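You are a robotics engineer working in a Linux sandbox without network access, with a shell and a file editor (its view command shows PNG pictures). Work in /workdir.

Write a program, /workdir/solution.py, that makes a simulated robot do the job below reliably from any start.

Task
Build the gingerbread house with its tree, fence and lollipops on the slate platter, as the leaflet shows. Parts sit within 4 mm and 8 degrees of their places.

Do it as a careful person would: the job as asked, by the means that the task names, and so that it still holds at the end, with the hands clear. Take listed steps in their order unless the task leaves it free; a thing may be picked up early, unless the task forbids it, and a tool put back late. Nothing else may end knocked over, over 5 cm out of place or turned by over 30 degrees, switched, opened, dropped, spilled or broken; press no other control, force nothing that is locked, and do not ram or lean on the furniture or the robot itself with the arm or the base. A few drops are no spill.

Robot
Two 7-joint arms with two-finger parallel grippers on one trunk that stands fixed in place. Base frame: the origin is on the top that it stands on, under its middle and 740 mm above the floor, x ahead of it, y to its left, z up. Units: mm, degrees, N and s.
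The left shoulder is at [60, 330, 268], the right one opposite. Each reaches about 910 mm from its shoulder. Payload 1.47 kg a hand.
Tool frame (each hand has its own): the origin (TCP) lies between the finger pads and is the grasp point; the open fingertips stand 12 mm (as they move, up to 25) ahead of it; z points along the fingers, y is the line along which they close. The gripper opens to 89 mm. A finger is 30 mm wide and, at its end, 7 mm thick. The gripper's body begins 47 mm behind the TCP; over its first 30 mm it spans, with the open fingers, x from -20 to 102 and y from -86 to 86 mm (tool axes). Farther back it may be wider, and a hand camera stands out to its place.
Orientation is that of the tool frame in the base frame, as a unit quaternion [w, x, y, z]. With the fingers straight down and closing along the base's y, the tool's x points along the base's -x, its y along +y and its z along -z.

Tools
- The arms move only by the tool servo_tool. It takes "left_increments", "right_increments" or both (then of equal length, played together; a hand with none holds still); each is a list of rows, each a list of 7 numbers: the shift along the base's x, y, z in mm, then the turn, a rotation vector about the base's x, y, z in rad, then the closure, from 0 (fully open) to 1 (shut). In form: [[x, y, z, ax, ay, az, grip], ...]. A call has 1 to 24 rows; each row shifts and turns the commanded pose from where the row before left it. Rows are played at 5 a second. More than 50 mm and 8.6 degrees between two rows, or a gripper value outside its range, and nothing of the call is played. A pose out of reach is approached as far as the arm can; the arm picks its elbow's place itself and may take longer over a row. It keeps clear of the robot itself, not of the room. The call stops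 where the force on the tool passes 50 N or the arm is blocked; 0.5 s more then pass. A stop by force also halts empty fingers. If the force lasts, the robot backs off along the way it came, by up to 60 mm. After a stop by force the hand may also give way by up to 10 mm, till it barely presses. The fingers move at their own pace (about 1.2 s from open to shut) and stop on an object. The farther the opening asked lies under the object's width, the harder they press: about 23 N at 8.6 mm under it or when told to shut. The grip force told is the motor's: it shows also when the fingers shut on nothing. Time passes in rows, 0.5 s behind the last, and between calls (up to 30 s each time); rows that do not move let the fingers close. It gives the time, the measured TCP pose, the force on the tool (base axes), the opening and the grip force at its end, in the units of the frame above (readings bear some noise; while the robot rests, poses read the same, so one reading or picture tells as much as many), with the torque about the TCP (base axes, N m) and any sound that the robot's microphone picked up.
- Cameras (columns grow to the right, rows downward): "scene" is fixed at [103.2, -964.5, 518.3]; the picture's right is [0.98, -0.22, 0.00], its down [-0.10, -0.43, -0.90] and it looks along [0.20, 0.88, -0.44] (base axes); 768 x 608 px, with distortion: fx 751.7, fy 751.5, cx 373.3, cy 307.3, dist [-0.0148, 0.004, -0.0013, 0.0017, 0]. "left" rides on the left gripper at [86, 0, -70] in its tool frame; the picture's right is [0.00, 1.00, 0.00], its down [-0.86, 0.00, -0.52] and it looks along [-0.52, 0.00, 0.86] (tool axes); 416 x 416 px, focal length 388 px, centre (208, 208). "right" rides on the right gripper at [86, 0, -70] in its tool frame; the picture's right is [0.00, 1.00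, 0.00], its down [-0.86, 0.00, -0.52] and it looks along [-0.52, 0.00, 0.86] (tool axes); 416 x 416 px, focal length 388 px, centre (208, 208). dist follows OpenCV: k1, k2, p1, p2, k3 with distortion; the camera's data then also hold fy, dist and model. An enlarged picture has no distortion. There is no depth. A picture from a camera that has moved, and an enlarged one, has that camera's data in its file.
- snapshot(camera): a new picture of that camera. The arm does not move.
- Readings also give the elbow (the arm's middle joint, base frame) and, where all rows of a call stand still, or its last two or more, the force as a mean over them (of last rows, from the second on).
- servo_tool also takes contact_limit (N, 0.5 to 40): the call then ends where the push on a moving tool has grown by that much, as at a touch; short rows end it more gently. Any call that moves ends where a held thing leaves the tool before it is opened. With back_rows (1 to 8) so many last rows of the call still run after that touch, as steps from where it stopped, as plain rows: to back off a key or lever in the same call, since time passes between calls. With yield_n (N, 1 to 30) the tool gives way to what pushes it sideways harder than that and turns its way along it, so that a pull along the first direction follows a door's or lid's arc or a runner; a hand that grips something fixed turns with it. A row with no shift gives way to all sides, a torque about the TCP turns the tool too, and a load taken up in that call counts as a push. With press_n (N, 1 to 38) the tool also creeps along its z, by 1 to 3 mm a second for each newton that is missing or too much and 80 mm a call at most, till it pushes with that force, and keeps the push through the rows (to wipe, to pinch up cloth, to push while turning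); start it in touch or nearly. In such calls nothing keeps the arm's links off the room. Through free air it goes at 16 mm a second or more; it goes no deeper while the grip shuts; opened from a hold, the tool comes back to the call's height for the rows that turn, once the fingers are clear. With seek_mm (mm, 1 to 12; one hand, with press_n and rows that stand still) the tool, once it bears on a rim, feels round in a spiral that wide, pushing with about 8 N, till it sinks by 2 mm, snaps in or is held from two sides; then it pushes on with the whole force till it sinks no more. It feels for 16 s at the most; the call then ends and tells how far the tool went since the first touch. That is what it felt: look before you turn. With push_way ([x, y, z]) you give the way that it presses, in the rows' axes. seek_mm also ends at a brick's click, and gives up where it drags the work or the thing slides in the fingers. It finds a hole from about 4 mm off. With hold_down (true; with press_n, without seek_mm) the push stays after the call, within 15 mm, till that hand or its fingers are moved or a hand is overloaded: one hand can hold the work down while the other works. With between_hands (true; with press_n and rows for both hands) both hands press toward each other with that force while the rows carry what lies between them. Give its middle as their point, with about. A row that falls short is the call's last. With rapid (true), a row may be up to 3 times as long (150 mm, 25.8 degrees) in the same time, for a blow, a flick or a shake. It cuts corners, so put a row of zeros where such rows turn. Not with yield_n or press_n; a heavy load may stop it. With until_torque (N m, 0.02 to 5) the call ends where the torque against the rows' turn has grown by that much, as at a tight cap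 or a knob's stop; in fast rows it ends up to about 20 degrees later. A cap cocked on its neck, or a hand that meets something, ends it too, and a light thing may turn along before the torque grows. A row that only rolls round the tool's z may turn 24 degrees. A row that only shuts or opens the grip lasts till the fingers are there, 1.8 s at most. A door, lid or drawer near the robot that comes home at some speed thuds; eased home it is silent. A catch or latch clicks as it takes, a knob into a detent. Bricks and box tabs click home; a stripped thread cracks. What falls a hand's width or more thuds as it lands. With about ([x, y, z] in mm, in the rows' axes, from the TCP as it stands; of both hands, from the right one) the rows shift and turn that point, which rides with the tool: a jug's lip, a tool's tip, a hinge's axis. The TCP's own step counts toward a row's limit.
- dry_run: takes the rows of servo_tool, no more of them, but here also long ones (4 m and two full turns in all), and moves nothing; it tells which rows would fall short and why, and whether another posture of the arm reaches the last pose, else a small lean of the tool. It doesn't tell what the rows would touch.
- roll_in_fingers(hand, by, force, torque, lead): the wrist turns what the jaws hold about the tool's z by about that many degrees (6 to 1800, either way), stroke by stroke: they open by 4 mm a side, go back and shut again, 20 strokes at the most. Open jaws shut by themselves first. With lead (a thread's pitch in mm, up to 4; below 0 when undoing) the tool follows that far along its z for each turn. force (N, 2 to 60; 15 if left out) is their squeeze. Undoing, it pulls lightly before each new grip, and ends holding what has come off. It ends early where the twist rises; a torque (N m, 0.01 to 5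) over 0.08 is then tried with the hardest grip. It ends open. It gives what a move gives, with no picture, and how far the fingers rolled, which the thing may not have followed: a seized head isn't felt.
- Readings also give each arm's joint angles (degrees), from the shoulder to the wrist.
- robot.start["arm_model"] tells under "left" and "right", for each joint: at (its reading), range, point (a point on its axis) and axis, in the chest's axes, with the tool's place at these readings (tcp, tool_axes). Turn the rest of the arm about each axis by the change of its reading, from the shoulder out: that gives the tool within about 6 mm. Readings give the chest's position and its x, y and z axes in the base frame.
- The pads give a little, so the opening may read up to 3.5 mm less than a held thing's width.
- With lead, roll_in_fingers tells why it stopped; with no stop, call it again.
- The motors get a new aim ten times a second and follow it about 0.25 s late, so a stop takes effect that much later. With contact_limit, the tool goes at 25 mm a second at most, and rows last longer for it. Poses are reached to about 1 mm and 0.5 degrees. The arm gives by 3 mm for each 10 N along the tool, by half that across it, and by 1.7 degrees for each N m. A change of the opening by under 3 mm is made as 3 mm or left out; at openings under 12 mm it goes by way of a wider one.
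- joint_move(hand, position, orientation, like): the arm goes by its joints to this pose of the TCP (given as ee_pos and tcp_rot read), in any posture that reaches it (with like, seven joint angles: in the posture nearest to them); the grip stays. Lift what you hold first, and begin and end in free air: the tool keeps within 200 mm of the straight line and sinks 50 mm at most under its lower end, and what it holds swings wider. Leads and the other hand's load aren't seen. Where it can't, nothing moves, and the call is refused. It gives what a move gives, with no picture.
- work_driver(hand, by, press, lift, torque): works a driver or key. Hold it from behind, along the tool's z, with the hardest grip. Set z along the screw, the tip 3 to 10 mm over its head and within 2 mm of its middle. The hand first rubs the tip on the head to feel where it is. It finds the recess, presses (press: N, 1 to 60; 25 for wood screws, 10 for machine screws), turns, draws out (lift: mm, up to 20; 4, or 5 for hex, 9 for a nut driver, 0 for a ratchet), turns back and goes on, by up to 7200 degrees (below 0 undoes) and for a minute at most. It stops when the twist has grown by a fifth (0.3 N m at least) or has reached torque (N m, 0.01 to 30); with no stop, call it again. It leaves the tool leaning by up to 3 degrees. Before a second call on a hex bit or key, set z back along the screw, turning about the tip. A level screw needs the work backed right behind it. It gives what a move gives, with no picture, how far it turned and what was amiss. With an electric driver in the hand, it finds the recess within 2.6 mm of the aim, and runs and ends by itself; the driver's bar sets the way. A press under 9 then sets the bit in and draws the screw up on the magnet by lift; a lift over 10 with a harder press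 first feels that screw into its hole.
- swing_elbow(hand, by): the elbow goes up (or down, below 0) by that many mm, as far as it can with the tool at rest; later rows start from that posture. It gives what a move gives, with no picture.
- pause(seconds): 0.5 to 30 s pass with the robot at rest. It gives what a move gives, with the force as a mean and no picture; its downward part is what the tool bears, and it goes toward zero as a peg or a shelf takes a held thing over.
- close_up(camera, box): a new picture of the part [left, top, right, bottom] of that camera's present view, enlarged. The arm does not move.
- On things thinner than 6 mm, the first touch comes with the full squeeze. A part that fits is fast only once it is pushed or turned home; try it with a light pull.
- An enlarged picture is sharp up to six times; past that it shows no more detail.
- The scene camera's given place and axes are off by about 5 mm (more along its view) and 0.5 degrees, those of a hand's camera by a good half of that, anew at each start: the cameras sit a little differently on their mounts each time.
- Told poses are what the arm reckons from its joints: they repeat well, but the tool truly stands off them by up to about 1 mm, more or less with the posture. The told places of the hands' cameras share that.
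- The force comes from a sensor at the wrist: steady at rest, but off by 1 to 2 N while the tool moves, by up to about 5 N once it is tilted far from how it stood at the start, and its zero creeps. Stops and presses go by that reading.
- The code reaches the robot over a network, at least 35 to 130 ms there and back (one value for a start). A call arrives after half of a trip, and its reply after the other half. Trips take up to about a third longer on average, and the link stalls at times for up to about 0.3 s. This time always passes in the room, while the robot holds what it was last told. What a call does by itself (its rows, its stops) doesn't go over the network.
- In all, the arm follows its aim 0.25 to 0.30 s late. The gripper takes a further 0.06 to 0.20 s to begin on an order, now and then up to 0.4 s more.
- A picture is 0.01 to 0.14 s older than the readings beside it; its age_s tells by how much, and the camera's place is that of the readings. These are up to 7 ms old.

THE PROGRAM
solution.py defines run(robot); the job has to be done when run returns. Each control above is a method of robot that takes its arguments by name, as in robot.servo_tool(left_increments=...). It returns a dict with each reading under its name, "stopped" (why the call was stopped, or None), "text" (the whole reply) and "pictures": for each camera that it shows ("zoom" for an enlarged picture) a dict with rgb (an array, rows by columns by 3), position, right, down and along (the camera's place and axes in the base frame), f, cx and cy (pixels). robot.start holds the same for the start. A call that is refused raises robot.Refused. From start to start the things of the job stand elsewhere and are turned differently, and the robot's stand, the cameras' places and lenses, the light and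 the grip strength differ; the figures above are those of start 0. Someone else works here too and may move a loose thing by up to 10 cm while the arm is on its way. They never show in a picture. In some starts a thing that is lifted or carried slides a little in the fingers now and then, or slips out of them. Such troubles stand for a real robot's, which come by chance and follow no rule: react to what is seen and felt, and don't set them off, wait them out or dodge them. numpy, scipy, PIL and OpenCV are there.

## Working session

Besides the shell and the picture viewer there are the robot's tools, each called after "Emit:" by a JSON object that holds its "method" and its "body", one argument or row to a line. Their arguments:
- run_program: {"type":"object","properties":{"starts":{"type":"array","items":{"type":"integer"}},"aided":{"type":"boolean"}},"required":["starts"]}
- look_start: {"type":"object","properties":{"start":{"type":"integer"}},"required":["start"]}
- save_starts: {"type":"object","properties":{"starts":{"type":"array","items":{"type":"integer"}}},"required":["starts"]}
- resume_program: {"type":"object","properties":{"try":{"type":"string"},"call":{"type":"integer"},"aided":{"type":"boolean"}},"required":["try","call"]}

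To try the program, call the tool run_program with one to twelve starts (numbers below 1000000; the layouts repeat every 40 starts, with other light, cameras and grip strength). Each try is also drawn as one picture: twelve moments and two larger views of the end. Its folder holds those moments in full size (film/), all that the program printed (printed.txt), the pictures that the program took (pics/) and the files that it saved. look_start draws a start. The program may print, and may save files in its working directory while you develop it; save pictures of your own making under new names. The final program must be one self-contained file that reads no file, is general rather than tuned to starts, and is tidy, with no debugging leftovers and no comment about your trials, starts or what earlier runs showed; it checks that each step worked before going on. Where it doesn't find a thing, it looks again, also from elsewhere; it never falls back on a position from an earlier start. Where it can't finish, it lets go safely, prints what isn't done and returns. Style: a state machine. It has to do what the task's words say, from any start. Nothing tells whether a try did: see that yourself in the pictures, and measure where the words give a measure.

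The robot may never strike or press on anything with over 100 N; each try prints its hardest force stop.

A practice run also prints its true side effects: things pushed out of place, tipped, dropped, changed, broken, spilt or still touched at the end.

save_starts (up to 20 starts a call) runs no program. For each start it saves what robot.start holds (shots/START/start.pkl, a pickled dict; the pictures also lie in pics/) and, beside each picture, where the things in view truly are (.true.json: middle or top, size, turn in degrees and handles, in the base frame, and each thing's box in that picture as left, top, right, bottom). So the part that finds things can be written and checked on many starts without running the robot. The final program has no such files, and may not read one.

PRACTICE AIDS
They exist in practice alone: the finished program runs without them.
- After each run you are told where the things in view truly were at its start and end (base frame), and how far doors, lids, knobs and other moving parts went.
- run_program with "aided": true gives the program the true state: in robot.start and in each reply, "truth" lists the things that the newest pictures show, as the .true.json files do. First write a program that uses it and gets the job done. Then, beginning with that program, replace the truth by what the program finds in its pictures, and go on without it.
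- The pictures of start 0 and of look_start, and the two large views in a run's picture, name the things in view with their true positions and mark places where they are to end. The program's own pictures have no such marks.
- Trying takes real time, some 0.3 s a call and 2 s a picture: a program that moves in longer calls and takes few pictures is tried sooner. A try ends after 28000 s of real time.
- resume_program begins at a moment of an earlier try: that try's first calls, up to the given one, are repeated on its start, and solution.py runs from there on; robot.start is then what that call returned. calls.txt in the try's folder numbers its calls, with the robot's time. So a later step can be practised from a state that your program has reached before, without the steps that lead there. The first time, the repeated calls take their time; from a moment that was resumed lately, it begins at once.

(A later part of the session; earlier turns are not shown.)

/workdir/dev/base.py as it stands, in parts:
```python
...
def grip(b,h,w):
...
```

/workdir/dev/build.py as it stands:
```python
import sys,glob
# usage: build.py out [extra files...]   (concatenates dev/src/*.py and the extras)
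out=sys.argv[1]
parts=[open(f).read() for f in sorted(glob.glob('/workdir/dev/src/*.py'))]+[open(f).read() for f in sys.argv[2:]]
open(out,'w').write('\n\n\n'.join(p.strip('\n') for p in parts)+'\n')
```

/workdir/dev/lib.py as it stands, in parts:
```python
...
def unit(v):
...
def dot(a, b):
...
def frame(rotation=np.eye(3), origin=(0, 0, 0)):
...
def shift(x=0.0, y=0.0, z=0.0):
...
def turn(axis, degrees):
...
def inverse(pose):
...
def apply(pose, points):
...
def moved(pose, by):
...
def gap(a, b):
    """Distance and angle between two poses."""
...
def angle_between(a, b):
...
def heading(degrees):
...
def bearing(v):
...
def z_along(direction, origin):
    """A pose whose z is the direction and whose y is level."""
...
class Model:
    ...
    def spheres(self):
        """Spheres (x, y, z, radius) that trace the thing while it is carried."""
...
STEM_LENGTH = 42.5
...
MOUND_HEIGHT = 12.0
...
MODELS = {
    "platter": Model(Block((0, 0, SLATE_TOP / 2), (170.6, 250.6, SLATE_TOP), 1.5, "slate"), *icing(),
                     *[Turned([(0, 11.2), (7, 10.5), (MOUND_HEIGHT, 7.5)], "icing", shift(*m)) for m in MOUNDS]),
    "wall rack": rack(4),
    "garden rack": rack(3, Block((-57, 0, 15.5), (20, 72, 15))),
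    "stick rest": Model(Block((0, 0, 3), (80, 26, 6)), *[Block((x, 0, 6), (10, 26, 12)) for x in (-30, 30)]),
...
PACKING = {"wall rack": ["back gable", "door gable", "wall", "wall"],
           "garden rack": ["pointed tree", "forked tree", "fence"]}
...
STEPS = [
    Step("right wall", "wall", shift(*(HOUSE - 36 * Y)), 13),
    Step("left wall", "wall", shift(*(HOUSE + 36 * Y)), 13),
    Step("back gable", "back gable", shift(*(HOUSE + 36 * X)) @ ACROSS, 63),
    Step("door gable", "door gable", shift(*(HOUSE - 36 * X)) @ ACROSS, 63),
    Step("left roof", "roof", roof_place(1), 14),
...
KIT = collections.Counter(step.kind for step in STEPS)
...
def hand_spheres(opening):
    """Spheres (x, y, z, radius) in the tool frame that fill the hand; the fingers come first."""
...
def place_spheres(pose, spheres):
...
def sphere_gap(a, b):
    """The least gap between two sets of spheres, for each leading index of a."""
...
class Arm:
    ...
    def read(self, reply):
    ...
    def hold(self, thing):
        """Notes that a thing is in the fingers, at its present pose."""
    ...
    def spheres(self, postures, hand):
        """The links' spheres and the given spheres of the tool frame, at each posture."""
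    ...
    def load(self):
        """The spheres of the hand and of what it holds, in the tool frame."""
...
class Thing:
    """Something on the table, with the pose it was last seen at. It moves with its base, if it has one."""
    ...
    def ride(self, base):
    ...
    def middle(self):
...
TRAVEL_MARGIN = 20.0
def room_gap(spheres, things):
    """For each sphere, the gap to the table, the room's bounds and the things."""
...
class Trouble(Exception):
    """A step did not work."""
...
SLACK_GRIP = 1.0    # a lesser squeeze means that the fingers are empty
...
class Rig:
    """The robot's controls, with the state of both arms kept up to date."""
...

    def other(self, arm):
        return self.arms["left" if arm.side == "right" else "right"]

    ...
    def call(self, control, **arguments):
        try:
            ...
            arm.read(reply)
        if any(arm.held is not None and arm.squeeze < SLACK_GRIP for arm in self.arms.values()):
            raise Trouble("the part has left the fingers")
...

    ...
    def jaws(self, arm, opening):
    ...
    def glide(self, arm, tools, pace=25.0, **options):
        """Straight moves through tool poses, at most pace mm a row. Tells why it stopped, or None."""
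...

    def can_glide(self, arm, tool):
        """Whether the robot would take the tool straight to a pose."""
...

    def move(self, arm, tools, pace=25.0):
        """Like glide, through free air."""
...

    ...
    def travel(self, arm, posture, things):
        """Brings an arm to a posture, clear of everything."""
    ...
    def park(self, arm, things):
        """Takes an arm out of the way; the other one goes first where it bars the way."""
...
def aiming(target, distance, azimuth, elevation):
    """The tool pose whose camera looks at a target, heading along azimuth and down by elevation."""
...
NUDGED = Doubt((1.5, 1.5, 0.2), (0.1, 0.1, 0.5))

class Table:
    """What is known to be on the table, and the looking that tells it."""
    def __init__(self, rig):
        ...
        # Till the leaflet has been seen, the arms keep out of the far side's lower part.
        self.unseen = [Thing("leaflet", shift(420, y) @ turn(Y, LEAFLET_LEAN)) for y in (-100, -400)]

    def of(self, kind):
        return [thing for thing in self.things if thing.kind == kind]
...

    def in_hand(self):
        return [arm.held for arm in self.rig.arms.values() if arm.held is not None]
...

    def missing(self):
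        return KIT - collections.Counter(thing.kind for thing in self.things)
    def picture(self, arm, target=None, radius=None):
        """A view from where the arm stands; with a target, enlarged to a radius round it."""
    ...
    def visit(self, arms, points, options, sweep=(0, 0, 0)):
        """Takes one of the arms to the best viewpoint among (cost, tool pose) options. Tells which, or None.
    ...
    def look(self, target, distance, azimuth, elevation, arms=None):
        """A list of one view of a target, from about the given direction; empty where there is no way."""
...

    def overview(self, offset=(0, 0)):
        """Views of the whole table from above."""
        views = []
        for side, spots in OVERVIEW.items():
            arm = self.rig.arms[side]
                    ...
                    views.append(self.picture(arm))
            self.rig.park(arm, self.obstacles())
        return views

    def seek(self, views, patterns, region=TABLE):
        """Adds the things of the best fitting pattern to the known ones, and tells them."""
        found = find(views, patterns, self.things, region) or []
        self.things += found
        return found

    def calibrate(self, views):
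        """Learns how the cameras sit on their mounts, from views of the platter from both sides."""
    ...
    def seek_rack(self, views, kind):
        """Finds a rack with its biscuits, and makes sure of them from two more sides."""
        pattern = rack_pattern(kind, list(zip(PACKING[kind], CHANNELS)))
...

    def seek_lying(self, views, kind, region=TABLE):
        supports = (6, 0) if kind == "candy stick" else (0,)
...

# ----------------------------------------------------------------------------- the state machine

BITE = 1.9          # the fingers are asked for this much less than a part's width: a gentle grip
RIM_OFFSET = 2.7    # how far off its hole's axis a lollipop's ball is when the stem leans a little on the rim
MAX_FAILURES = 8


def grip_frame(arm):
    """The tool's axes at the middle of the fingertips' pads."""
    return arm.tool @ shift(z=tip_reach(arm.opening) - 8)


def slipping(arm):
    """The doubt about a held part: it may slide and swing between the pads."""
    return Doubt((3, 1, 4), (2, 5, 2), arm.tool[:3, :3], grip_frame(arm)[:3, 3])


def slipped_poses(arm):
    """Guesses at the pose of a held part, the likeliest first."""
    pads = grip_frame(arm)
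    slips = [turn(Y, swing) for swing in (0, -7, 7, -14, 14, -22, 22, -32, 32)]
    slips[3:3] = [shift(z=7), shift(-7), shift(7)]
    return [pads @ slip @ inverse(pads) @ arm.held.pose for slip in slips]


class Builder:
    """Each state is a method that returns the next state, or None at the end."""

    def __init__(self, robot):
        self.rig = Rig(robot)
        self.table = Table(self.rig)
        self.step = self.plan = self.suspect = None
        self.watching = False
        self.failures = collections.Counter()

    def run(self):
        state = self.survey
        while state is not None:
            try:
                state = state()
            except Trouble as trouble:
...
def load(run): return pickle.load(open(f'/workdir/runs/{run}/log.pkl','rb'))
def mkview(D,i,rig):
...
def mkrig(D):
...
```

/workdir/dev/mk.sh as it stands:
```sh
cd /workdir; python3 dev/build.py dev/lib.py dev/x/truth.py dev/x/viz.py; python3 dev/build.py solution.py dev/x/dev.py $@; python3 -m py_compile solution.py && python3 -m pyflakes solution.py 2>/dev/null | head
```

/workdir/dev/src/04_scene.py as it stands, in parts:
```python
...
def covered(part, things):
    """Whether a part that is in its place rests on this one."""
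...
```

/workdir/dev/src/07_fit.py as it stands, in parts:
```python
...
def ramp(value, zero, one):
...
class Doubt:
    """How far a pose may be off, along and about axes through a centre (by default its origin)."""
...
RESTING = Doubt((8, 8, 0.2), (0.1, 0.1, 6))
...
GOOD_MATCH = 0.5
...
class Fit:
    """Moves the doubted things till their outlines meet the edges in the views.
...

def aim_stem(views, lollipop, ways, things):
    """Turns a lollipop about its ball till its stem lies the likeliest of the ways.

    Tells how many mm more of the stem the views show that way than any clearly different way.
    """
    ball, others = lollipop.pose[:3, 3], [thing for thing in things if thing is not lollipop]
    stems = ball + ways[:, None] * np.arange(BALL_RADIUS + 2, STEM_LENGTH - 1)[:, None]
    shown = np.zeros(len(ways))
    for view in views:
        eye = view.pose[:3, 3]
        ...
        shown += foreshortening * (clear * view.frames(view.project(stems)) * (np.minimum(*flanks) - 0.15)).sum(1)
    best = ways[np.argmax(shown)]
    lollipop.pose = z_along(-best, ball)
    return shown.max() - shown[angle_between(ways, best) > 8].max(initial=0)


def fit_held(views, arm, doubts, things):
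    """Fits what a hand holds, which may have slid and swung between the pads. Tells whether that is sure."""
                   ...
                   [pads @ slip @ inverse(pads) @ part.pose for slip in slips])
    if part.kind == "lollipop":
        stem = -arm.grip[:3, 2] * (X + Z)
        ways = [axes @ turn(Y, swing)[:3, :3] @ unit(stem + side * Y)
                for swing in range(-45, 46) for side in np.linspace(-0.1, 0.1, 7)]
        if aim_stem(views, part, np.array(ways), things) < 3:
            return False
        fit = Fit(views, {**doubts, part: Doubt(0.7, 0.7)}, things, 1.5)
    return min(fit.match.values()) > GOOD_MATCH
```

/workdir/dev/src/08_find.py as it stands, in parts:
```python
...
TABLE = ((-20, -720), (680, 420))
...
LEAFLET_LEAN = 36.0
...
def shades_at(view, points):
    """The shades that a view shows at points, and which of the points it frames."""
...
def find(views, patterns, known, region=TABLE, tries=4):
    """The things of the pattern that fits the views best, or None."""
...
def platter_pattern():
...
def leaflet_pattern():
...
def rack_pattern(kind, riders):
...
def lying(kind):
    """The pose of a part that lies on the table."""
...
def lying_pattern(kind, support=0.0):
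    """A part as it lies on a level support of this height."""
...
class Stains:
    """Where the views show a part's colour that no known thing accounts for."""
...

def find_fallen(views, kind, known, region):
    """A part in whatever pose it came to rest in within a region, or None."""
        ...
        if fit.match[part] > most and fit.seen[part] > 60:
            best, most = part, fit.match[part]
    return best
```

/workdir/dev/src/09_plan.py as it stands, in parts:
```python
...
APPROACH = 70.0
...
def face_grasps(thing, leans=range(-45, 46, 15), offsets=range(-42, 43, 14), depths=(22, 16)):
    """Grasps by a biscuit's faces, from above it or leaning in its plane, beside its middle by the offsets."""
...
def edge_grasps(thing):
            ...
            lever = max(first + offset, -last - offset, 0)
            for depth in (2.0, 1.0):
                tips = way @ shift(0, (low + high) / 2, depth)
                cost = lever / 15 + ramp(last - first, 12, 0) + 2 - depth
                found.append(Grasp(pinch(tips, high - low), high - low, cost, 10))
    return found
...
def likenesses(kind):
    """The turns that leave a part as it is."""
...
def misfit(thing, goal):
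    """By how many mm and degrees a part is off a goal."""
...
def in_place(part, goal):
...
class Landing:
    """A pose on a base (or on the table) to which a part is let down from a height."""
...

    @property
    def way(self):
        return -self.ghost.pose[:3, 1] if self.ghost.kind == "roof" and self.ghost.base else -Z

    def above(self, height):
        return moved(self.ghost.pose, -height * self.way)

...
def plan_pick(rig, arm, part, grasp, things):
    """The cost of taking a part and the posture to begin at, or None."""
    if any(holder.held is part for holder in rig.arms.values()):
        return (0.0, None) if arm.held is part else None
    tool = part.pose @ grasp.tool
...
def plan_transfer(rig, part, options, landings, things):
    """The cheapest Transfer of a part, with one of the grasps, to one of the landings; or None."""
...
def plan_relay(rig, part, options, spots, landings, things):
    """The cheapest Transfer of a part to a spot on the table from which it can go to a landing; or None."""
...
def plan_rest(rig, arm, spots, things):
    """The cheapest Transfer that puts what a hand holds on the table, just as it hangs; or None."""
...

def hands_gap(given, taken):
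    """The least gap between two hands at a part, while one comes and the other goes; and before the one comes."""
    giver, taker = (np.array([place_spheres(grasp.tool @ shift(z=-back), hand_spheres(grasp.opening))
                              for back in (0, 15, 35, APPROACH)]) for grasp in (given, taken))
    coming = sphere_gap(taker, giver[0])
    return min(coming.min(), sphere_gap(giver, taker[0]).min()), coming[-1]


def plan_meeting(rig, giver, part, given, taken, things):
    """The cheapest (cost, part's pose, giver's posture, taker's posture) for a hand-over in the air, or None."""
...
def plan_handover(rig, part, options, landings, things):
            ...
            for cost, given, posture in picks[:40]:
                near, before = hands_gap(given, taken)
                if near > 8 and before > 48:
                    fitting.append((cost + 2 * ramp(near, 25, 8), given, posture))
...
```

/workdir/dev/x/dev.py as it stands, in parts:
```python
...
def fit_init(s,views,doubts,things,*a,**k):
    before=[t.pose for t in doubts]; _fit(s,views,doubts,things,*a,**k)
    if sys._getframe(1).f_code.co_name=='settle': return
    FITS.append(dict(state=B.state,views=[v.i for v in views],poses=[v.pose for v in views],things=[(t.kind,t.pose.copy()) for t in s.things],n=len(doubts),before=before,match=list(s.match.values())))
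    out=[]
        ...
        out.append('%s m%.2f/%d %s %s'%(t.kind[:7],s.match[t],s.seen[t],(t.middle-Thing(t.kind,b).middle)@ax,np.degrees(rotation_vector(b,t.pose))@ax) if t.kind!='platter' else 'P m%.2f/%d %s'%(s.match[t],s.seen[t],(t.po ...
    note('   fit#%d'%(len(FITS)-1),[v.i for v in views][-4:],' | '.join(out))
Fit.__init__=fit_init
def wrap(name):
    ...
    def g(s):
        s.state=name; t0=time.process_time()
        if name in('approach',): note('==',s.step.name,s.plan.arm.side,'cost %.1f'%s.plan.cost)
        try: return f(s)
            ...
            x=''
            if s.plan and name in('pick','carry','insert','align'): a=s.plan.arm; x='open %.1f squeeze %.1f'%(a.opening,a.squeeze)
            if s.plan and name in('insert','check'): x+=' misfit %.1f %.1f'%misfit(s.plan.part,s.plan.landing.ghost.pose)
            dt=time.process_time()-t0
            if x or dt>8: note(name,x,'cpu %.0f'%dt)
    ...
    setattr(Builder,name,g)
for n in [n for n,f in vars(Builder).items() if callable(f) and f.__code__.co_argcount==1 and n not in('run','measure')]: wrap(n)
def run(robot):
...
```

```bash
cd /workdir/dev; python3 - <<'E'
def sub(f,a,b):
    s=open(f).read(); assert s.count(a)==1,(f,a,s.count(a)); open(f,'w').write(s.replace(a,b))
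def cut(f,a,b,new):
    s=open(f).read(); i=s.index(a); j=s.index(b,i) if b else len(s); open(f,'w').write(s[:i]+new+s[j:])
f='src/09_plan.py'
cut(f,'def hands_gap','def plan_meeting','''def hands_gap(given, taken):
    """The least gap between two hands at a part while one comes and the other goes, and while either is away."""
    giver, taker = (np.array([place_spheres(grasp.tool @ shift(z=-back), hand_spheres(grasp.opening))
                              for back in (0, 15, 35, APPROACH)]) for grasp in (given, taken))
    gaps = np.array([sphere_gap(taker, giver[0]), sphere_gap(giver, taker[0])])
    return gaps.min(), gaps[:, -1].min()


''')
sub(f,'''near, before = hands_gap(given, taken)
                if near > 8 and before > 48:''','''near, apart = hands_gap(given, taken)
                if near > 8 and apart > 46:''')
sub(f,'''            for depth in (2.0, 1.0):
                tips = way @ shift(0, (low + high) / 2, depth)
                cost = lever / 15 + ramp(last - first, 12, 0) + 2 - depth
''','''            for depth in (6.0, 2.2, 1.0):
                tips = way @ shift(0, (low + high) / 2, depth)
                cost = lever / 15 + ramp(last - first, 12, 0) + ramp(depth, 3, 1)
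''')
sub(f,'''    if any(holder.held is part for holder in rig.arms.values()):
''','''    if rig.holder and rig.holder.held is part:
''')
f='src/05_rig.py'
cut(f,'    def can_glide','    def move(','')
sub(f,'''    def other(self, arm):''','''    @property
    def holder(self):
        """The arm that holds a part, or None."""
        return next((arm for arm in self.arms.values() if arm.held is not None), None)

    def other(self, arm):''')
sub(f,'''        if any(arm.held is not None and arm.squeeze < SLACK_GRIP for arm in self.arms.values()):''','''        if self.holder and self.holder.squeeze < SLACK_GRIP:''')
f='src/08_find.py'
sub(f,'''            best, most = part, fit.match[part]
    return best
''','''            best, most = part, fit.match[part]
    if best is not None:
        lay_flat(views, best, known)
    return best
''')
sub(f,'''def find_fallen(''','''def lay_flat(views, part, known):
    """Where a part seems to lie on the bare table, fits it as lying exactly so."""
    if "biscuit" not in part.model.edges:
        part.pose = z_along(part.pose[:3, 2], part.pose[:3, 3])
    elif part.pose[2, 1] < 0 and part.kind != "roof":
        part.pose = part.pose @ turn(Z, 180)
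    flat = lying(part.kind)
    flat = shift(*part.pose[:2, 3]) @ turn(Z, bearing(part.pose[:3, 2]) - bearing(flat[:3, 2])) @ flat
    distance, angle = gap(flat, part.pose)
    if distance < 3.5 and angle < 4.5:
        part.pose = flat
        Fit(views, {part: RESTING}, known, 3.0)


def find_fallen(''')

f='src/10_stock.py'
sub(f,'''        self.unseen = [Thing("leaflet", shift(420, y) @ turn(Y, LEAFLET_LEAN)) for y in (-100, -400)]
''','''        self.unseen = [Thing("leaflet", shift(420, y) @ turn(Y, LEAFLET_LEAN)) for y in (-100, -400)]
        self.bare_spots = []
''')
cut(f,'    def in_hand(self):','    def missing(self):','''    def parts(self):
        """The known parts of the kit that no hand holds."""
        return [thing for thing in self.obstacles() if thing.kind in KIT]

    def obstacles(self):
        held = [arm.held for arm in self.rig.arms.values()]
        return [thing for thing in self.things if thing not in held] + self.unseen

''')
sub(f,'''    def overview(self, offset=(0, 0)):
        """Views of the whole table from above."""
        views = []
''','''    def look_round(self, spot, distance):
        """Views of a spot from above and from three sides."""
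        views = self.look(spot, distance + 60, 0, 90)
        for azimuth in (-75, 75, 0):
            views += self.look(spot, distance, azimuth, 50)
        return views

    def overview(self, attempt):
        """Views of the whole table from above; each further attempt takes them from elsewhere."""
        views, offset = [], 50 * min(attempt, 1) * heading(140 * attempt)[:2]
''')
sub(f,'''            self.rig.park(arm, self.obstacles())
        return views

    def seek(''','''            self.rig.park(arm, self.obstacles())
        self.bare_spots = bare_spots(views)
        return views

    def seek(''')
cut(f,'    def seek_lying(',None,'''    def seek_lying(self, views):
        """Seeks the missing parts where they may lie level: on the table, the candy stick also on its rest."""
        for kind in list(self.missing().elements()):
            supports = (6, 0) if kind == "candy stick" else (0,)
            found = self.seek(views, [lying_pattern(kind, support) for support in supports])
            if found and kind == "candy stick" and found[0].pose[2, 3] > 9 and not self.of("stick rest"):
                pose = found[0].pose
                self.things.append(Thing("stick rest", shift(*pose[:2, 3]) @ turn(Z, bearing(pose[:3, 2]))))

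    def free_spots(self):
        """A few spots near the platter where the table is bare, with much room round them."""
        centres = np.insert(self.bare_spots, 2, 30, axis=1)
        room = np.min([thing.distance(centres) for thing in self.obstacles()], axis=0)
        merit = np.minimum(room, 110) - 0.1 * np.linalg.norm(centres - self.platter.middle, axis=1)
        return spread_out([self.bare_spots[i] for i in np.argsort(-merit) if room[i] > 55], 70)[:5]

    def refit(self, views, part, others={}):
        """Fits a part that is thought to be at rest where it was. Tells the Fit; a poor one changes nothing."""
        before = {thing: thing.pose for thing in (*others, part)}
        doubt, guesses = Doubt(1.5, 3), [part.pose]
        if part.kind == "lollipop" and part.base is self.platter:
            hole = part.pose @ shift(z=MOUND_HEIGHT / 2 - STEM_LENGTH)
            doubt = Doubt(0.4, 8, centre=hole[:3, 3])
            guesses += [hole @ turn(heading(a), 9) @ inverse(hole) @ part.pose for a in (0, 120, 240)]
        fit = best_fit(views, {**others, part: doubt}, self.things, part, guesses)
        if fit.match[part] < GOOD_MATCH or fit.seen[part] < 40:
            for thing, pose in before.items():
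                thing.pose = pose
        return fit

    def refit_base(self, views, base):
        """Checks the platter or a rack against the views, and finds it anew if it has been moved."""
        before = base.pose
        fit = Fit(views, {base: NUDGED}, self.things)
        if fit.match[base] < GOOD_MATCH or base is not self.platter:
            base.pose = before
        if fit.seen[base] > 150 and fit.match[base] < 0.35:
            rest = [thing for thing in self.things if base not in (thing, thing.base)]
            riders = [(thing.kind, thing.offset) for thing in self.things if thing.base is base]
            found = find(views, [platter_pattern() if base is self.platter else rack_pattern(base.kind, riders)], rest)
            base.pose = found[0].pose if found else before

    def take_stock(self, spot, distance=350):
        """Looks round a spot, checks the known things there and seeks the missing parts there."""
        views = self.look_round(np.append(spot[:2], 30), distance)
        for base in [self.platter, *(rack for kind in PACKING for rack in self.of(kind))]:
            self.refit_base(views, base)
        for part in sorted(self.parts(), key=lambda part: -part.middle[2]):
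            fit = self.refit(views, part)
            if fit.seen[part] > 60 and fit.match[part] < 0.35 and not covered(part, self.things):
                self.things.remove(part)
        for kind in list(self.missing().elements()):
            self.things += filter(None, [find_fallen(views, kind, self.things, (spot[:2] - 160, spot[:2] + 160))])

    def hunt(self, attempt):
        """Seeks the missing parts all over the table, with a closer look wherever their colour shows."""
        views = self.overview(attempt)
        self.seek_lying(views)
        for kind in self.missing():
            seeds = Stains(views, kind, self.things).seeds(TABLE, 20)
            nearest = np.argsort(np.linalg.norm(seeds - self.platter.middle, axis=1))
            for spot in spread_out(seeds[nearest], 120)[:5]:
                if kind in self.missing():
                    self.take_stock(spot)
''')
sub(f,'''class Table:''','''def spread_out(points, spacing):
    """The points, in their order, that lie no nearer than the spacing to an earlier kept one."""
    kept = []
    for point in points:
        if all(np.linalg.norm(point - other) > spacing for other in kept):
            kept.append(point)
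    return kept


def bare_spots(views):
    """The spots of a grid round which the views show nothing but the table."""
    spots = np.mgrid[150:560:20, -580:200:20].reshape(2, -1).T
    points = np.insert(spots, 2, 0, axis=1)[:, None] + [r * heading(a) for r in (15, 35, 55) for a in range(0, 360, 30)]
    bare = np.zeros(points.shape[:2], bool)
    for view in views:
        (light, *tints), framed = shades_at(view, points)
        plain = np.abs(np.moveaxis(tints, 0, -1) - view.table[1:]).max(-1) < 0.14
        bare |= framed & plain & (light > view.table[0] - 0.7)
    return spots[bare.mean(1) > 0.95]


class Table:''')
open('src/11_machine.py','w').write('''# ----------------------------------------------------------------------------- the state machine

BITE = 1.9          # the fingers are asked for this much less than a part's width: a gentle grip
RIM_OFFSET = 2.7    # how far off its hole's axis a lollipop's ball is when the stem leans a little on the rim
MAX_SETBACKS = 10   # in one step


class Builder:
    """Each state is a method that returns the next state, or None at the end. A Trouble leads to recover."""

    def __init__(self, robot):
        self.rig = Rig(robot)
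        self.table = Table(self.rig)
        self.step = self.plan = self.suspect = None
        self.watching = False
        self.setbacks = collections.Counter()

    def run(self):
        state = self.survey
        while state is not None:
            try:
                state = state()
            except Trouble as trouble:
                print(f"{self.step.name if self.step else 'looking'}: {trouble}")
                self.setbacks[self.step] += 1
                state = self.recover if self.setbacks[self.step] < MAX_SETBACKS + 4 else self.finish

    # ------------------------------------------------------------------------- states

    def survey(self):
        """Finds the platter, the racks and the loose parts."""
        table = self.table
        views = table.overview(self.setbacks[None])
        if not table.of("platter") and not table.seek(views, [platter_pattern()]):
            raise Trouble("the platter is not in sight")
        if table.unseen and table.seek(views, [leaflet_pattern()]):
            table.unseen = []
        if not all(arm.calibrated for arm in self.rig.arms.values()):
            table.calibrate(views)
        for kind in PACKING:
            if not table.of(kind) and not table.seek_rack(views, kind):
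                raise Trouble(f"the {kind} is not in sight")
        table.seek_lying(views)
        if table.missing():
            table.hunt(1)
        return self.choose

    def choose(self):
        """Plans the first step that isn't done."""
        holder = self.rig.holder
        if not self.undone():
            return self.inspect
        self.step, self.plan = self.step if holder else self.undone()[0], None
        if self.setbacks[self.step] < MAX_SETBACKS:
            self.plan = self.plan_step()
        elif not holder:
            return self.finish
        if self.plan is None and holder:
            self.plan = plan_rest(self.rig, holder, self.table.free_spots(), self.table.obstacles())
        if self.plan is None:
            raise Trouble("no part is in sight and in reach")
        return self.carry if holder else self.approach

    def approach(self):
        """Brings the hand over the part and makes sure of where that is."""
        rig, table, arm, part = self.rig, self.table, self.plan.arm, self.plan.part
        rig.park(rig.other(arm), table.obstacles())
        rig.jaws(arm, self.plan.grasp.opening)
        rig.travel(arm, self.plan.pick_posture, table.obstacles())
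        seen = Thing(part.kind, part.pose)
        doubt = Doubt((3, 3, 0.4), (1, 1, 3))
        if Fit([table.picture(arm)], {seen: doubt}, [t for t in table.things if t is not part]).match[seen] < 0.4:
            raise Trouble("the part is not where it was")
        part.pose = seen.pose
        return self.pick

    def pick(self):
        self.close_on(self.plan)
        self.plan.arm.hold(self.plan.part)
        return self.carry

    def carry(self):
        rig, arm, things = self.rig, self.plan.arm, self.table.obstacles()
        self.lift(arm)
        rig.park(rig.other(arm), things)
        rig.travel(arm, self.plan.place_posture, things)
        self.watching = False
        if self.plan.then:
            return self.hand_over
        return self.align if self.plan.landing.ghost.base else self.set_down

    def hand_over(self):
        """The other hand takes the part, by a grasp with which it can be placed."""
        rig, table, part, giver, then = self.rig, self.table, self.plan.part, self.plan.arm, self.plan.then
        rig.jaws(then.arm, then.grasp.opening)
        rig.travel(then.arm, then.pick_posture, table.obstacles())
        if not fit_held([table.picture(giver), table.picture(then.arm)], giver, {}, table.things):
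            raise Trouble("the part is not seen as expected")
        giver.hold(part)
        if hands_gap(present_grasp(giver), then.grasp)[0] < 4:
            raise Trouble("the part has turned, so that the hands would meet")
        self.close_on(then)
        giver.held = None
        then.arm.hold(part)
        self.plan = then
        self.let_go(giver)
        return self.carry

    def set_down(self):
        """Lays the part on the table, to take it anew."""
        arm, landing = self.plan.arm, self.plan.landing
        self.rig.move(arm, [landing.above(landing.height + 8) @ inverse(arm.grip)], 8)
        self.rig.glide(arm, [landing.above(-1) @ inverse(arm.grip)], 1.5, contact_limit=4)
        self.let_go(arm)
        self.setbacks[self.step] += 1
        return self.choose

    def align(self):
        """Brings the part right over its place."""
        arm, part, landing = self.plan.arm, self.plan.part, self.plan.landing
        for _ in range(5):
            self.measure()
            distance, angle = gap(part.pose, landing.above(landing.height))
            if part.kind == "lollipop":
                part.pose = z_like(part.pose, landing.ghost.pose)
                arm.hold(part)
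                distance, angle = gap(part.pose, landing.above(landing.height))
            if distance < 1.5 and angle < 1.5:
                return self.insert
            self.rig.move(arm, [landing.above(landing.height) @ inverse(arm.grip)], 6)
        raise Trouble("the part does not line up with its place")

    def insert(self):
        arm, part, landing = self.plan.arm, self.plan.part, self.plan.landing
        tools = [landing.above(height) @ inverse(arm.grip) for height in (landing.height - 3, -3)]
        self.rig.glide(arm, tools, 1.3, contact_limit=4)
        self.measure()
        distance, angle = misfit(part, landing.ghost.pose)
        if distance > 3 or angle > 6:
            raise Trouble("the part did not go home")
        return self.prop if part.kind == "lollipop" else self.release

    def prop(self):
        """Rests a lollipop's stem against the rim of its hole: let go upright, it would topple and skid askew."""
        arm, part, ghost = self.plan.arm, self.plan.part, self.plan.landing.ghost
        side = unit(np.cross(Z, arm.tool[:3, 1]))
        side *= -1 if dot(side, part.pose[:3, 2]) > 0 else 1
        raised = moved(arm.tool, 2 * Z)
        aside = moved(raised, (ghost.pose - part.pose)[:3, 3] * (X + Y) + RIM_OFFSET * side)
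        self.rig.move(arm, [raised, aside], 1.0)
        self.rig.glide(arm, [moved(aside, -4 * Z)], 1.0, contact_limit=2)
        part.pose = ghost.pose
        arm.hold(part)
        return self.release

    def release(self):
        self.plan.part.ride(self.table.platter)
        self.let_go(self.plan.arm)
        return self.check

    def check(self):
        """Makes sure that the part sits in its place; from more sides, where it seems not to."""
        table, arm, part = self.table, self.plan.arm, self.plan.part
        views = [table.picture(arm), table.picture(self.rig.other(arm), part.middle, 95)]
        for azimuth in (-60, 60, None):
            fit = table.refit(views, part, {table.platter: NUDGED})
            if fit.match[part] > GOOD_MATCH and in_place(part, self.goal(self.step)):
                part.step, self.plan = self.step, None
                for each in self.rig.arms.values():
                    each.shunned = []
                return self.choose
            if azimuth is not None:
                views += table.look(part.middle, 260, azimuth, 45)
        raise Trouble("the part does not sit right")

    def recover(self):
        """Gets the hands clear after a trouble."""
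        rig, table, holder = self.rig, self.table, self.rig.holder
        if self.plan:
            self.suspect = self.plan.part.middle
            self.plan.arm.shunned.append(self.plan.arm.joints)
        self.plan = None
        lost = holder.held if holder and holder.squeeze < SLACK_GRIP else None
        if lost:
            holder.held = None
        for arm in rig.arms.values():
            if arm.held is None and self.room(arm) < TRAVEL_MARGIN - 5:
                self.let_go(arm)
        if lost:
            table.things.remove(lost)
            rig.glide(holder, [moved(holder.tool, max(170 - holder.tool[2, 3], 0) * Z)], 12)
        elif holder:
            self.lift(holder)
        if self.step is None:
            return self.survey if self.setbacks[None] < MAX_SETBACKS else self.finish
        return self.search

    def search(self):
        """Looks again round the spot of the trouble, then all over the table for what is missing."""
        table = self.table
        for arm in self.rig.arms.values():
            if arm.held is None:
                self.rig.park(arm, table.obstacles())
        if self.suspect is not None:
            table.take_stock(self.suspect)
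        if table.missing() and not self.rig.holder:
            table.hunt(self.setbacks[self.step] - 1)
        self.review()
        return self.choose

    def inspect(self):
        """Looks over the finished work."""
        self.suspect = self.table.platter.middle
        self.table.take_stock(self.suspect, 300)
        self.review()
        if self.undone():
            self.step = self.undone()[0]
            raise Trouble("the part is no longer in its place")
        return self.finish

    def finish(self):
        """Puts down what is still held, takes the hands away and reports."""
        for arm in self.rig.arms.values():
            try:
                if arm.held is not None:
                    self.rig.glide(arm, [moved(arm.tool, -arm.tool[2, 3] * Z)], 4, contact_limit=3)
                    self.let_go(arm)
                self.rig.park(arm, self.table.obstacles())
            except Trouble as trouble:
                print(f"leaving: {trouble}")
        print(f"Not done: {', '.join(step.name for step in self.undone())}." if self.undone() else "The house is built.")
        return None

    # ------------------------------------------------------------------------- what the states share

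    def goal(self, step):
        return self.table.platter.pose @ step.pose

    def undone(self):
        return [step for step in STEPS if all(thing.step is not step for thing in self.table.things)]

    def review(self):
        """Notes which parts are in their places, by where they were last seen."""
        for part in self.table.parts():
            part.step = next((s for s in STEPS if s.kind == part.kind and in_place(part, self.goal(s))), None)
            if part.step:
                part.ride(self.table.platter)

    def plan_step(self):
        """A Transfer for the step: straight to the place, else by the other hand or by a spot on the table."""
        rig, table, step, things = self.rig, self.table, self.step, self.table.obstacles()
        landings = [Landing(step.kind, self.goal(step) @ likeness, step.height, table.platter)
                    for likeness in likenesses(step.kind)]
        if rig.holder:
            parts, usual, loose = [rig.holder.held], *[lambda _: [present_grasp(rig.holder)]] * 2
        else:
            parts = [part for part in table.of(step.kind) if part.step is None and not covered(part, things)]
            parts = [part for part in parts if misfit(part, self.goal(step))[0] < 25] or parts
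            usual, loose = grasps, loose_grasps
        planners = [lambda part: plan_transfer(rig, part, usual(part), landings, things)]
        if "biscuit" in MODELS[step.kind].edges:
            if step.kind != "roof" and not rig.holder:
                planners.append(lambda part: plan_transfer(rig, part, face_grasps(part), landings, things))
            planners.append(lambda part: plan_handover(rig, part, loose(part), landings, things))
        if step.kind in ("roof", "candy stick", "lollipop"):
            planners.append(lambda part: plan_relay(rig, part, usual(part) + loose(part), table.free_spots(), landings, things))
        for planner in planners:
            plans = list(filter(None, map(planner, parts)))
            if plans:
                return min(plans, key=lambda plan: plan.cost)
        return None

    def room(self, arm, height=0):
        """The gap between the things and a hand with its load, were it raised by a height."""
        return room_gap(place_spheres(moved(arm.tool, height * Z), arm.load()), self.table.things_but(arm.held)).min()

    def lift(self, arm):
        """Raises a held part till it is clear of everything."""
        height = next((h for h in range(0, 130, 10) if self.room(arm, h) >= TRAVEL_MARGIN), 30)
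        if height:
            self.rig.move(arm, [moved(arm.tool, height * Z)], 12)

    def close_on(self, plan):
        """Moves the open fingers round the part and shuts them gently."""
        rig, arm, tool = self.rig, plan.arm, plan.part.pose @ plan.grasp.tool
        rig.move(arm, [tool @ shift(z=15 - APPROACH)])
        rig.glide(arm, [tool], 4, contact_limit=5)
        if gap(arm.tool, tool)[0] > 3:
            raise Trouble("the fingers did not get to the part")
        for bite in (BITE, BITE + 3):
            rig.jaws(arm, plan.grasp.width - bite)
            if arm.squeeze > 1.5 * SLACK_GRIP:
                return
        raise Trouble("the fingers closed on nothing")

    def let_go(self, arm):
        """Opens the fingers a little and draws them straight back."""
        arm.held = None
        self.rig.jaws(arm, max(arm.opening + 8, 14))
        self.rig.move(arm, [arm.tool @ shift(z=-APPROACH)], 12)

    def watch(self, avoid):
        """Takes the free hand's camera to where it sees the part and its place, not from the avoided eyes' side."""
        table, arm, part, landing = self.table, self.plan.arm, self.plan.part, self.plan.landing
        target = (part.middle + landing.ghost.middle) / 2
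        traced = part.model.spheres()[:, :3]
        beads = apply(table.platter.pose, table.platter.model.spheres()[::2, :3]) + 4 * Z
        points = np.vstack([apply(part.pose, traced), apply(landing.above(4), traced[::2]),
                            beads[np.linalg.norm(beads - target, axis=1) < 100]])
        options = []
        for azimuth, elevation, distance in itertools.product(range(-180, 180, 20), (20, 30, 45, 60), (240, 320)):
            cost = 2 * (1 - abs(dot(heading(azimuth), arm.tool[:3, 1]))) + abs(elevation - 30) / 40 + distance / 400
            cost += sum(5 * ramp(angle_between(heading(azimuth), (target - eye) * (X + Y)), 60, 20) for eye in avoid)
            options.append((cost, aiming(target, distance, azimuth, elevation)))
        sweep = landing.ghost.middle - part.middle
        self.watching = table.visit([self.rig.other(arm)], points, options, sweep) is not None

    def measure(self):
        """Learns from both hands' cameras how the part sits in the fingers and where its place is."""
        table, arm, part = self.table, self.plan.arm, self.plan.part
        target = (part.middle + self.plan.landing.ghost.middle) / 2
        views, believed, platter = [table.picture(arm)], part.pose, table.platter.pose
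        for _ in range(3):
            if not self.watching or len(views) > 1:
                self.watch([view.pose[:3, 3] for view in views[1:]])
            if self.watching:
                views.append(table.picture(self.rig.other(arm), target, 70 if part.kind == "lollipop" else 95))
            if fit_held(views, arm, {table.platter: NUDGED}, table.things):
                return arm.hold(part)
            part.pose, table.platter.pose = believed, platter
        raise Trouble("the part or the platter is not seen as expected")


def run(robot):
    Builder(robot).run()
''')
f='src/11_machine.py'
sub(f,'''            if part.kind == "lollipop":
                part.pose = z_like(part.pose, landing.ghost.pose)
                arm.hold(part)
                distance, angle = gap(part.pose, landing.above(landing.height))
''','')
sub(f,'''        """The gap between the things and a hand with its load, were it raised by a height."""
        return room_gap(place_spheres(moved(arm.tool, height * Z), arm.load()), self.table.things_but(arm.held)).min()
''','''        """The gap between the things and a hand with its load, were it raised by a height."""
        things = [thing for thing in self.table.things if thing is not arm.held]
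        return room_gap(place_spheres(moved(arm.tool, height * Z), arm.load()), things).min()
''')
sub('src/07_fit.py','''    lollipop.pose = z_along(-best, ball)
''','''    stem = -lollipop.pose[:3, 2]
    lollipop.pose = frame(turn(np.cross(stem, best), angle_between(stem, best))[:3, :3] @ lollipop.pose[:3, :3], ball)
''')
sub('src/10_stock.py','''        """Finds a rack with its biscuits, and makes sure of them from two more sides."""''','''        """Finds a rack with its biscuits, and makes sure of them from two more sides. Tells whether it did."""''')
sub('src/10_stock.py','''                self.things += found

    def seek_lying''','''                self.things += found
        return bool(found)

    def seek_lying''')
f='x/dev.py'
sub(f,'''    if sys._getframe(1).f_code.co_name=='settle': return
''','''    fn=sys._getframe(1).f_code.co_name
    if fn in('settle','best_fit','find_fallen'): s.before=before; return
    logfit(s,before)
def logfit(s,before,tag=''):
    views,doubts=s.views,s.doubts
''')
sub(f,"""' | '.join(out))
Fit.__init__=fit_init""","""' | '.join(out),tag)
Fit.__init__=fit_init
_bf=best_fit
def best_fit(views,doubts,things,part,guesses):
    before=[t.pose for t in doubts]; f=_bf(views,doubts,things,part,guesses)
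    if B.state not in('search','inspect','survey') or f.seen[part]>40 and (f.match[part]<0.5 or B.state=='inspect'): logfit(f,before,'misfit %.1f %.1f'%misfit(part,B.goal(part.step)) if part.step else '')
    return f
_as=aim_stem
def aim_stem(views,l,ways,things):
    b=l.pose[:3,2].copy(); r=_as(views,l,ways,things)
    if len(ways)<700: note('   stem margin %.1f turned %.1f'%(r,angle_between(b,l.pose[:3,2])))
    return r
_ff=find_fallen
def find_fallen(views,kind,known,region):
    t0=time.process_time(); p=_ff(views,kind,known,region)
    FITS.append(dict(state='fallen',kind=kind,region=region,views=[v.i for v in views],poses=[v.pose for v in views],things=[(t.kind,t.pose.copy()) for t in ([p] if p else [])+known],n=int(p is not None)))
    note('   fallen#%d'%(len(FITS)-1),kind,p and (p.middle,p.pose[:3,1],p.pose[:3,2]),'cpu %.0f'%(time.process_time()-t0)); return p""")
sub(f,"""'cost %.1f'%s.plan.cost)""","""'cost %.1f'%s.plan.cost,'width %.0f'%s.plan.grasp.width,'HANDOVER' if s.plan.then else '' if s.plan.landing.ghost.base else 'RELAY')""")
sub(f,"""            if s.plan and name in('pick','carry','insert','align'): a=s.plan.arm; x='open %.1f squeeze %.1f'%(a.opening,a.squeeze)
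            if s.plan and name in('insert','check'): x+=' misfit %.1f %.1f'%misfit(s.plan.part,s.plan.landing.ghost.pose)
""","""            if s.plan and name in('pick','hand_over','insert'): a=s.plan.arm; x='open %.1f squeeze %.1f'%(a.opening,a.squeeze)
            if plan and name in('insert','check'): x+=' misfit %.1f %.1f'%misfit(plan.part,plan.landing.ghost.pose)
            if plan and name=='check' and plan.part.kind=='lollipop': x+=' TRUE tilt %s'%[t['tilt'] for t in LOG[-1]['truth'] or [] if 'lolli' in t['name']]
""")
sub(f,"s.state=name; t0=time.process_time()","s.state=name; t0=time.process_time(); plan=s.plan")
sub(f,"not in('run','measure')","not in('run','measure','undone','review','plan_step')")
E
sh mk.sh; cat > t9.py <<'E'
from lib import *
for run in sys.argv[1:]:
  D=load(run); rig=mkrig(D); seen=set()
  for n,F in enumerate(D['fits']):
    if F['state'] not in('align','insert') or F['things'][1][0]!='lollipop' or tuple(F['views']) in seen: continue
    seen.add(tuple(F['views']))
    T=[Thing(k,p) for k,p in F['things']]; T[0].pose,T[1].pose=F['before']
    l=D['log'][F['views'][0]]
    for s,a in rig.arms.items(): a.correction=l['corr'][s]
    V=[mkview(D,i,rig) for i in F['views']]; arm=V[0].arm; arm.tool=l['tools'][arm.side]; arm.hold(T[1])
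    t0=time.time(); ok=fit_held(V,arm,{T[0]:NUDGED},T); arm.held=None
    tr=min([t for t in l['truth'] if 'lolli' in t['name']],key=lambda t:np.linalg.norm(t['centre']-T[1].middle))
    print(run[4:],n,len(V),ok,(T[1].middle-tr['centre']).round(1),'tilt %.0f vs %d'%(angle_between(T[1].pose[:3,2],Z),tr['tilt']),'%.1fs'%(time.time()-t0))
E
python3 t9.py 019_start0 019_start10 019_start3; python3 t9.py 019_start4 | head -10
```

```text
start0 52 2 True [-0.2  0.4  0.3] tilt 2 vs 3 2.2s
start0 53 2 False [-2.4  2.9  0.8] tilt 13 vs 1 2.0s
start0 55 2 True [0.2 0.  0.1] tilt 10 vs 8 2.1s
start0 57 2 True [-0.7  0.6  0.4] tilt 17 vs 17 2.0s
start0 60 2 True [-0.9  0.4 -0.3] tilt 11 vs 9 2.1s
start0 62 2 True [-0.9  1.1  1.2] tilt 3 vs 3 2.2s
start0 65 3 True [-0.6  1.3  1. ] tilt 3 vs 3 2.9s
start0 68 4 True [-1.   1.7  0.9] tilt 1 vs 3 3.8s
start0 69 2 True [-1.4  1.   1. ] tilt 15 vs 8 0.9s
start0 70 2 True [-1.2 -0.   0.5] tilt 3 vs 2 2.5s
start0 71 2 True [-0.8  0.   1. ] tilt 2 vs 1 2.5s
start0 72 2 True [-2.   2.2 -0.4] tilt 6 vs 1 3.2s
start0 75 3 False [-2.   2.9 -0.1] tilt 10 vs 1 3.5s
start0 78 2 True [-0.7 -0.4  0.5] tilt 3 vs 2 0.9s
start0 79 2 True [-0.7 -0.1  0.5] tilt 2 vs 1 0.9s
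start0 80 2 True [ 0.6  0.3 -0.9] tilt 5 vs 0 1.0s
start10 78 2 False [ 1.5 -0.2 -0.1] tilt 4 vs 1 1.8s
start10 79 2 False [0.7 2.8 0.5] tilt 9 vs 2 1.7s
start10 82 2 False [ 6.  -4.1 -0.9] tilt 11 vs 9 1.6s
start10 84 2 False [0.2 3.6 0.3] tilt 8 vs 5 1.7s
start10 86 2 False [-0.1  6.4  0.6] tilt 9 vs 14 1.7s
start10 87 2 False [3.8 1.1 0.2] tilt 6 vs 1 1.7s
start10 90 2 False [ 1.3  0.2 -0.6] tilt 2 vs 1 1.8s
start10 93 3 True [ 0.1  0.1 -0.1] tilt 3 vs 1 2.8s
start10 94 2 False [-0.9  0.4  1.1] tilt 5 vs 3 0.6s
start10 95 2 False [0.4 2.3 0.6] tilt 9 vs 3 1.0s
start10 98 2 True [ 0.9  0.8 -0.7] tilt 7 vs 5 1.3s
start10 99 2 True [ 2.5  0.7 -1.3] tilt 2 vs 5 0.9s
start10 100 2 False [9.2 9.6 3.2] tilt 46 vs 1 0.8s
start3 83 2 False [-0.   0.7 -0.5] tilt 2 vs 2 0.7s
start3 86 3 True [-0.3  0.4 -0. ] tilt 2 vs 2 1.3s
start3 87 2 False [-0.3  0.3  0.8] tilt 2 vs 3 0.6s
start3 88 2 True [-0.8  0.2  0.6] tilt 1 vs 3 0.8s
start3 89 2 False [-0.2 -0.2  0.3] tilt 7 vs 2 0.7s
start4 58 2 False [ 2.2 -0.7 -0.8] tilt 5 vs 3 1.6s
start4 59 2 False [-1.8  2.8 -0.4] tilt 8 vs 7 1.6s
start4 60 2 False [-1.5  4.3 -0.7] tilt 8 vs 13 1.9s
start4 61 2 True [-1.5  5.2 -0.7] tilt 8 vs 14 2.1s
start4 62 2 False [-3.7  4.3 -0.5] tilt 14 vs 14 1.8s
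start4 63 2 False [-2.1  5.6 -2.3] tilt 7 vs 22 0.8s
start4 64 2 False [ 0.8  4.1 -0.2] tilt 8 vs 10 1.8s
start4 65 2 False [-2.9  5.2 -1.3] tilt 12 vs 16 0.6s
start4 66 2 False [-1.9  6.9 -2.4] tilt 8 vs 22 0.7s
start4 67 2 False [ 1.7  3.9 -1.5] tilt 6 vs 15 1.8s
```

```bash
cd /workdir/dev; cat > ed.py <<'E'
def sub(f,a,b):
    s=open(f).read(); assert s.count(a)==1,(f,a,s.count(a)); open(f,'w').write(s.replace(a,b))
def cut(f,a,b,new):
    s=open(f).read(); i=s.index(a); j=s.index(b,i) if b else len(s); open(f,'w').write(s[:i]+new+s[j:])
import glob
G,P,A,S,R,V,F,N,L,T,M=sorted(glob.glob('/workdir/dev/src/*.py')); DEV='/workdir/dev/x/dev.py'
E
python3 - <<'E'
from ed import *
sub(F,'def aim_stem(views, lollipop, ways, things):','def aim_stem(views, lollipop, ways, things, trust=0.0):')
sub(F,'''    Tells how many mm more of the stem the views show that way than any clearly different way.
''','''    Tells how many mm more of the stem the views show that way than any clearly different way.
    The way that it lay before is credited with trust mm.
''')
sub(F,'''    shown = np.zeros(len(ways))
''','''    stem = -lollipop.pose[:3, 2]
    shown = trust * ramp(angle_between(ways, stem), 8, 0)
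''')
sub(F,'''    best = ways[np.argmax(shown)]
    stem = -lollipop.pose[:3, 2]
''','''    best = ways[np.argmax(shown)]
''')
sub(F,'def fit_held(views, arm, doubts, things):','def fit_held(views, arm, doubts, things, trust=0.0):')
sub(F,'''        stem = -arm.grip[:3, 2] * (X + Z)
        ways = [axes @ turn(Y, swing)[:3, :3] @ unit(stem + side * Y)
                for swing in range(-45, 46) for side in np.linspace(-0.1, 0.1, 7)]
        if aim_stem(views, part, np.array(ways), things) < 3:
            return False
        fit = Fit(views, {**doubts, part: Doubt(0.7, 0.7)}, things, 1.5)
''','''        part.pose = frame((arm.tool @ arm.grip)[:3, :3], part.pose[:3, 3])
        ways = [axes @ turn(Y, swing)[:3, :3] @ unit(side * Y - arm.grip[:3, 2])
                for swing in range(-45, 46) for side in np.linspace(-0.06, 0.06, 5)]
        if aim_stem(views, part, np.array(ways), things, trust) < 3.5:
            return False
        fit = Fit(views, {**doubts, part: Doubt(1, (1.5, 3, 1.5), axes)}, things, 1.5)
''')
sub(M,'def measure(self):','def measure(self, trust=0.0):')
sub(M,'{table.platter: NUDGED}, table.things):\n                return arm.hold','{table.platter: NUDGED}, table.things, trust):\n                return arm.hold')
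sub(M,'''        for _ in range(5):
            self.measure()
''','''        for attempt in range(5):
            self.measure(trust=2 * min(attempt, 1))
''')
sub(M,'''contact_limit=4)
        self.measure()''','''contact_limit=4)
        self.measure(trust=6)''')
sub(DEV,"def aim_stem(views,l,ways,things):","def aim_stem(views,l,ways,things,*a):")
sub(DEV,"r=_as(views,l,ways,things)","r=_as(views,l,ways,things,*a)")
E
sh mk.sh; python3 t9.py 019_start0 | awk '{print $2,$3,$4,$(NF-3),$(NF-1)}' | tr '\n' ';'
```

```text
52 2 True 3 3;53 2 False 11 1;55 2 True 8 8;57 2 True 16 17;60 2 True 9 9;62 2 True 4 3;65 3 True 3 3;68 4 True 3 3;69 2 True 15 8;70 2 False 3 2;71 2 True 1 1;72 2 False 6 1;75 3 True 10 1;78 2 True 2 2;79 2 True 1 1;80 2 True 2 0;
```

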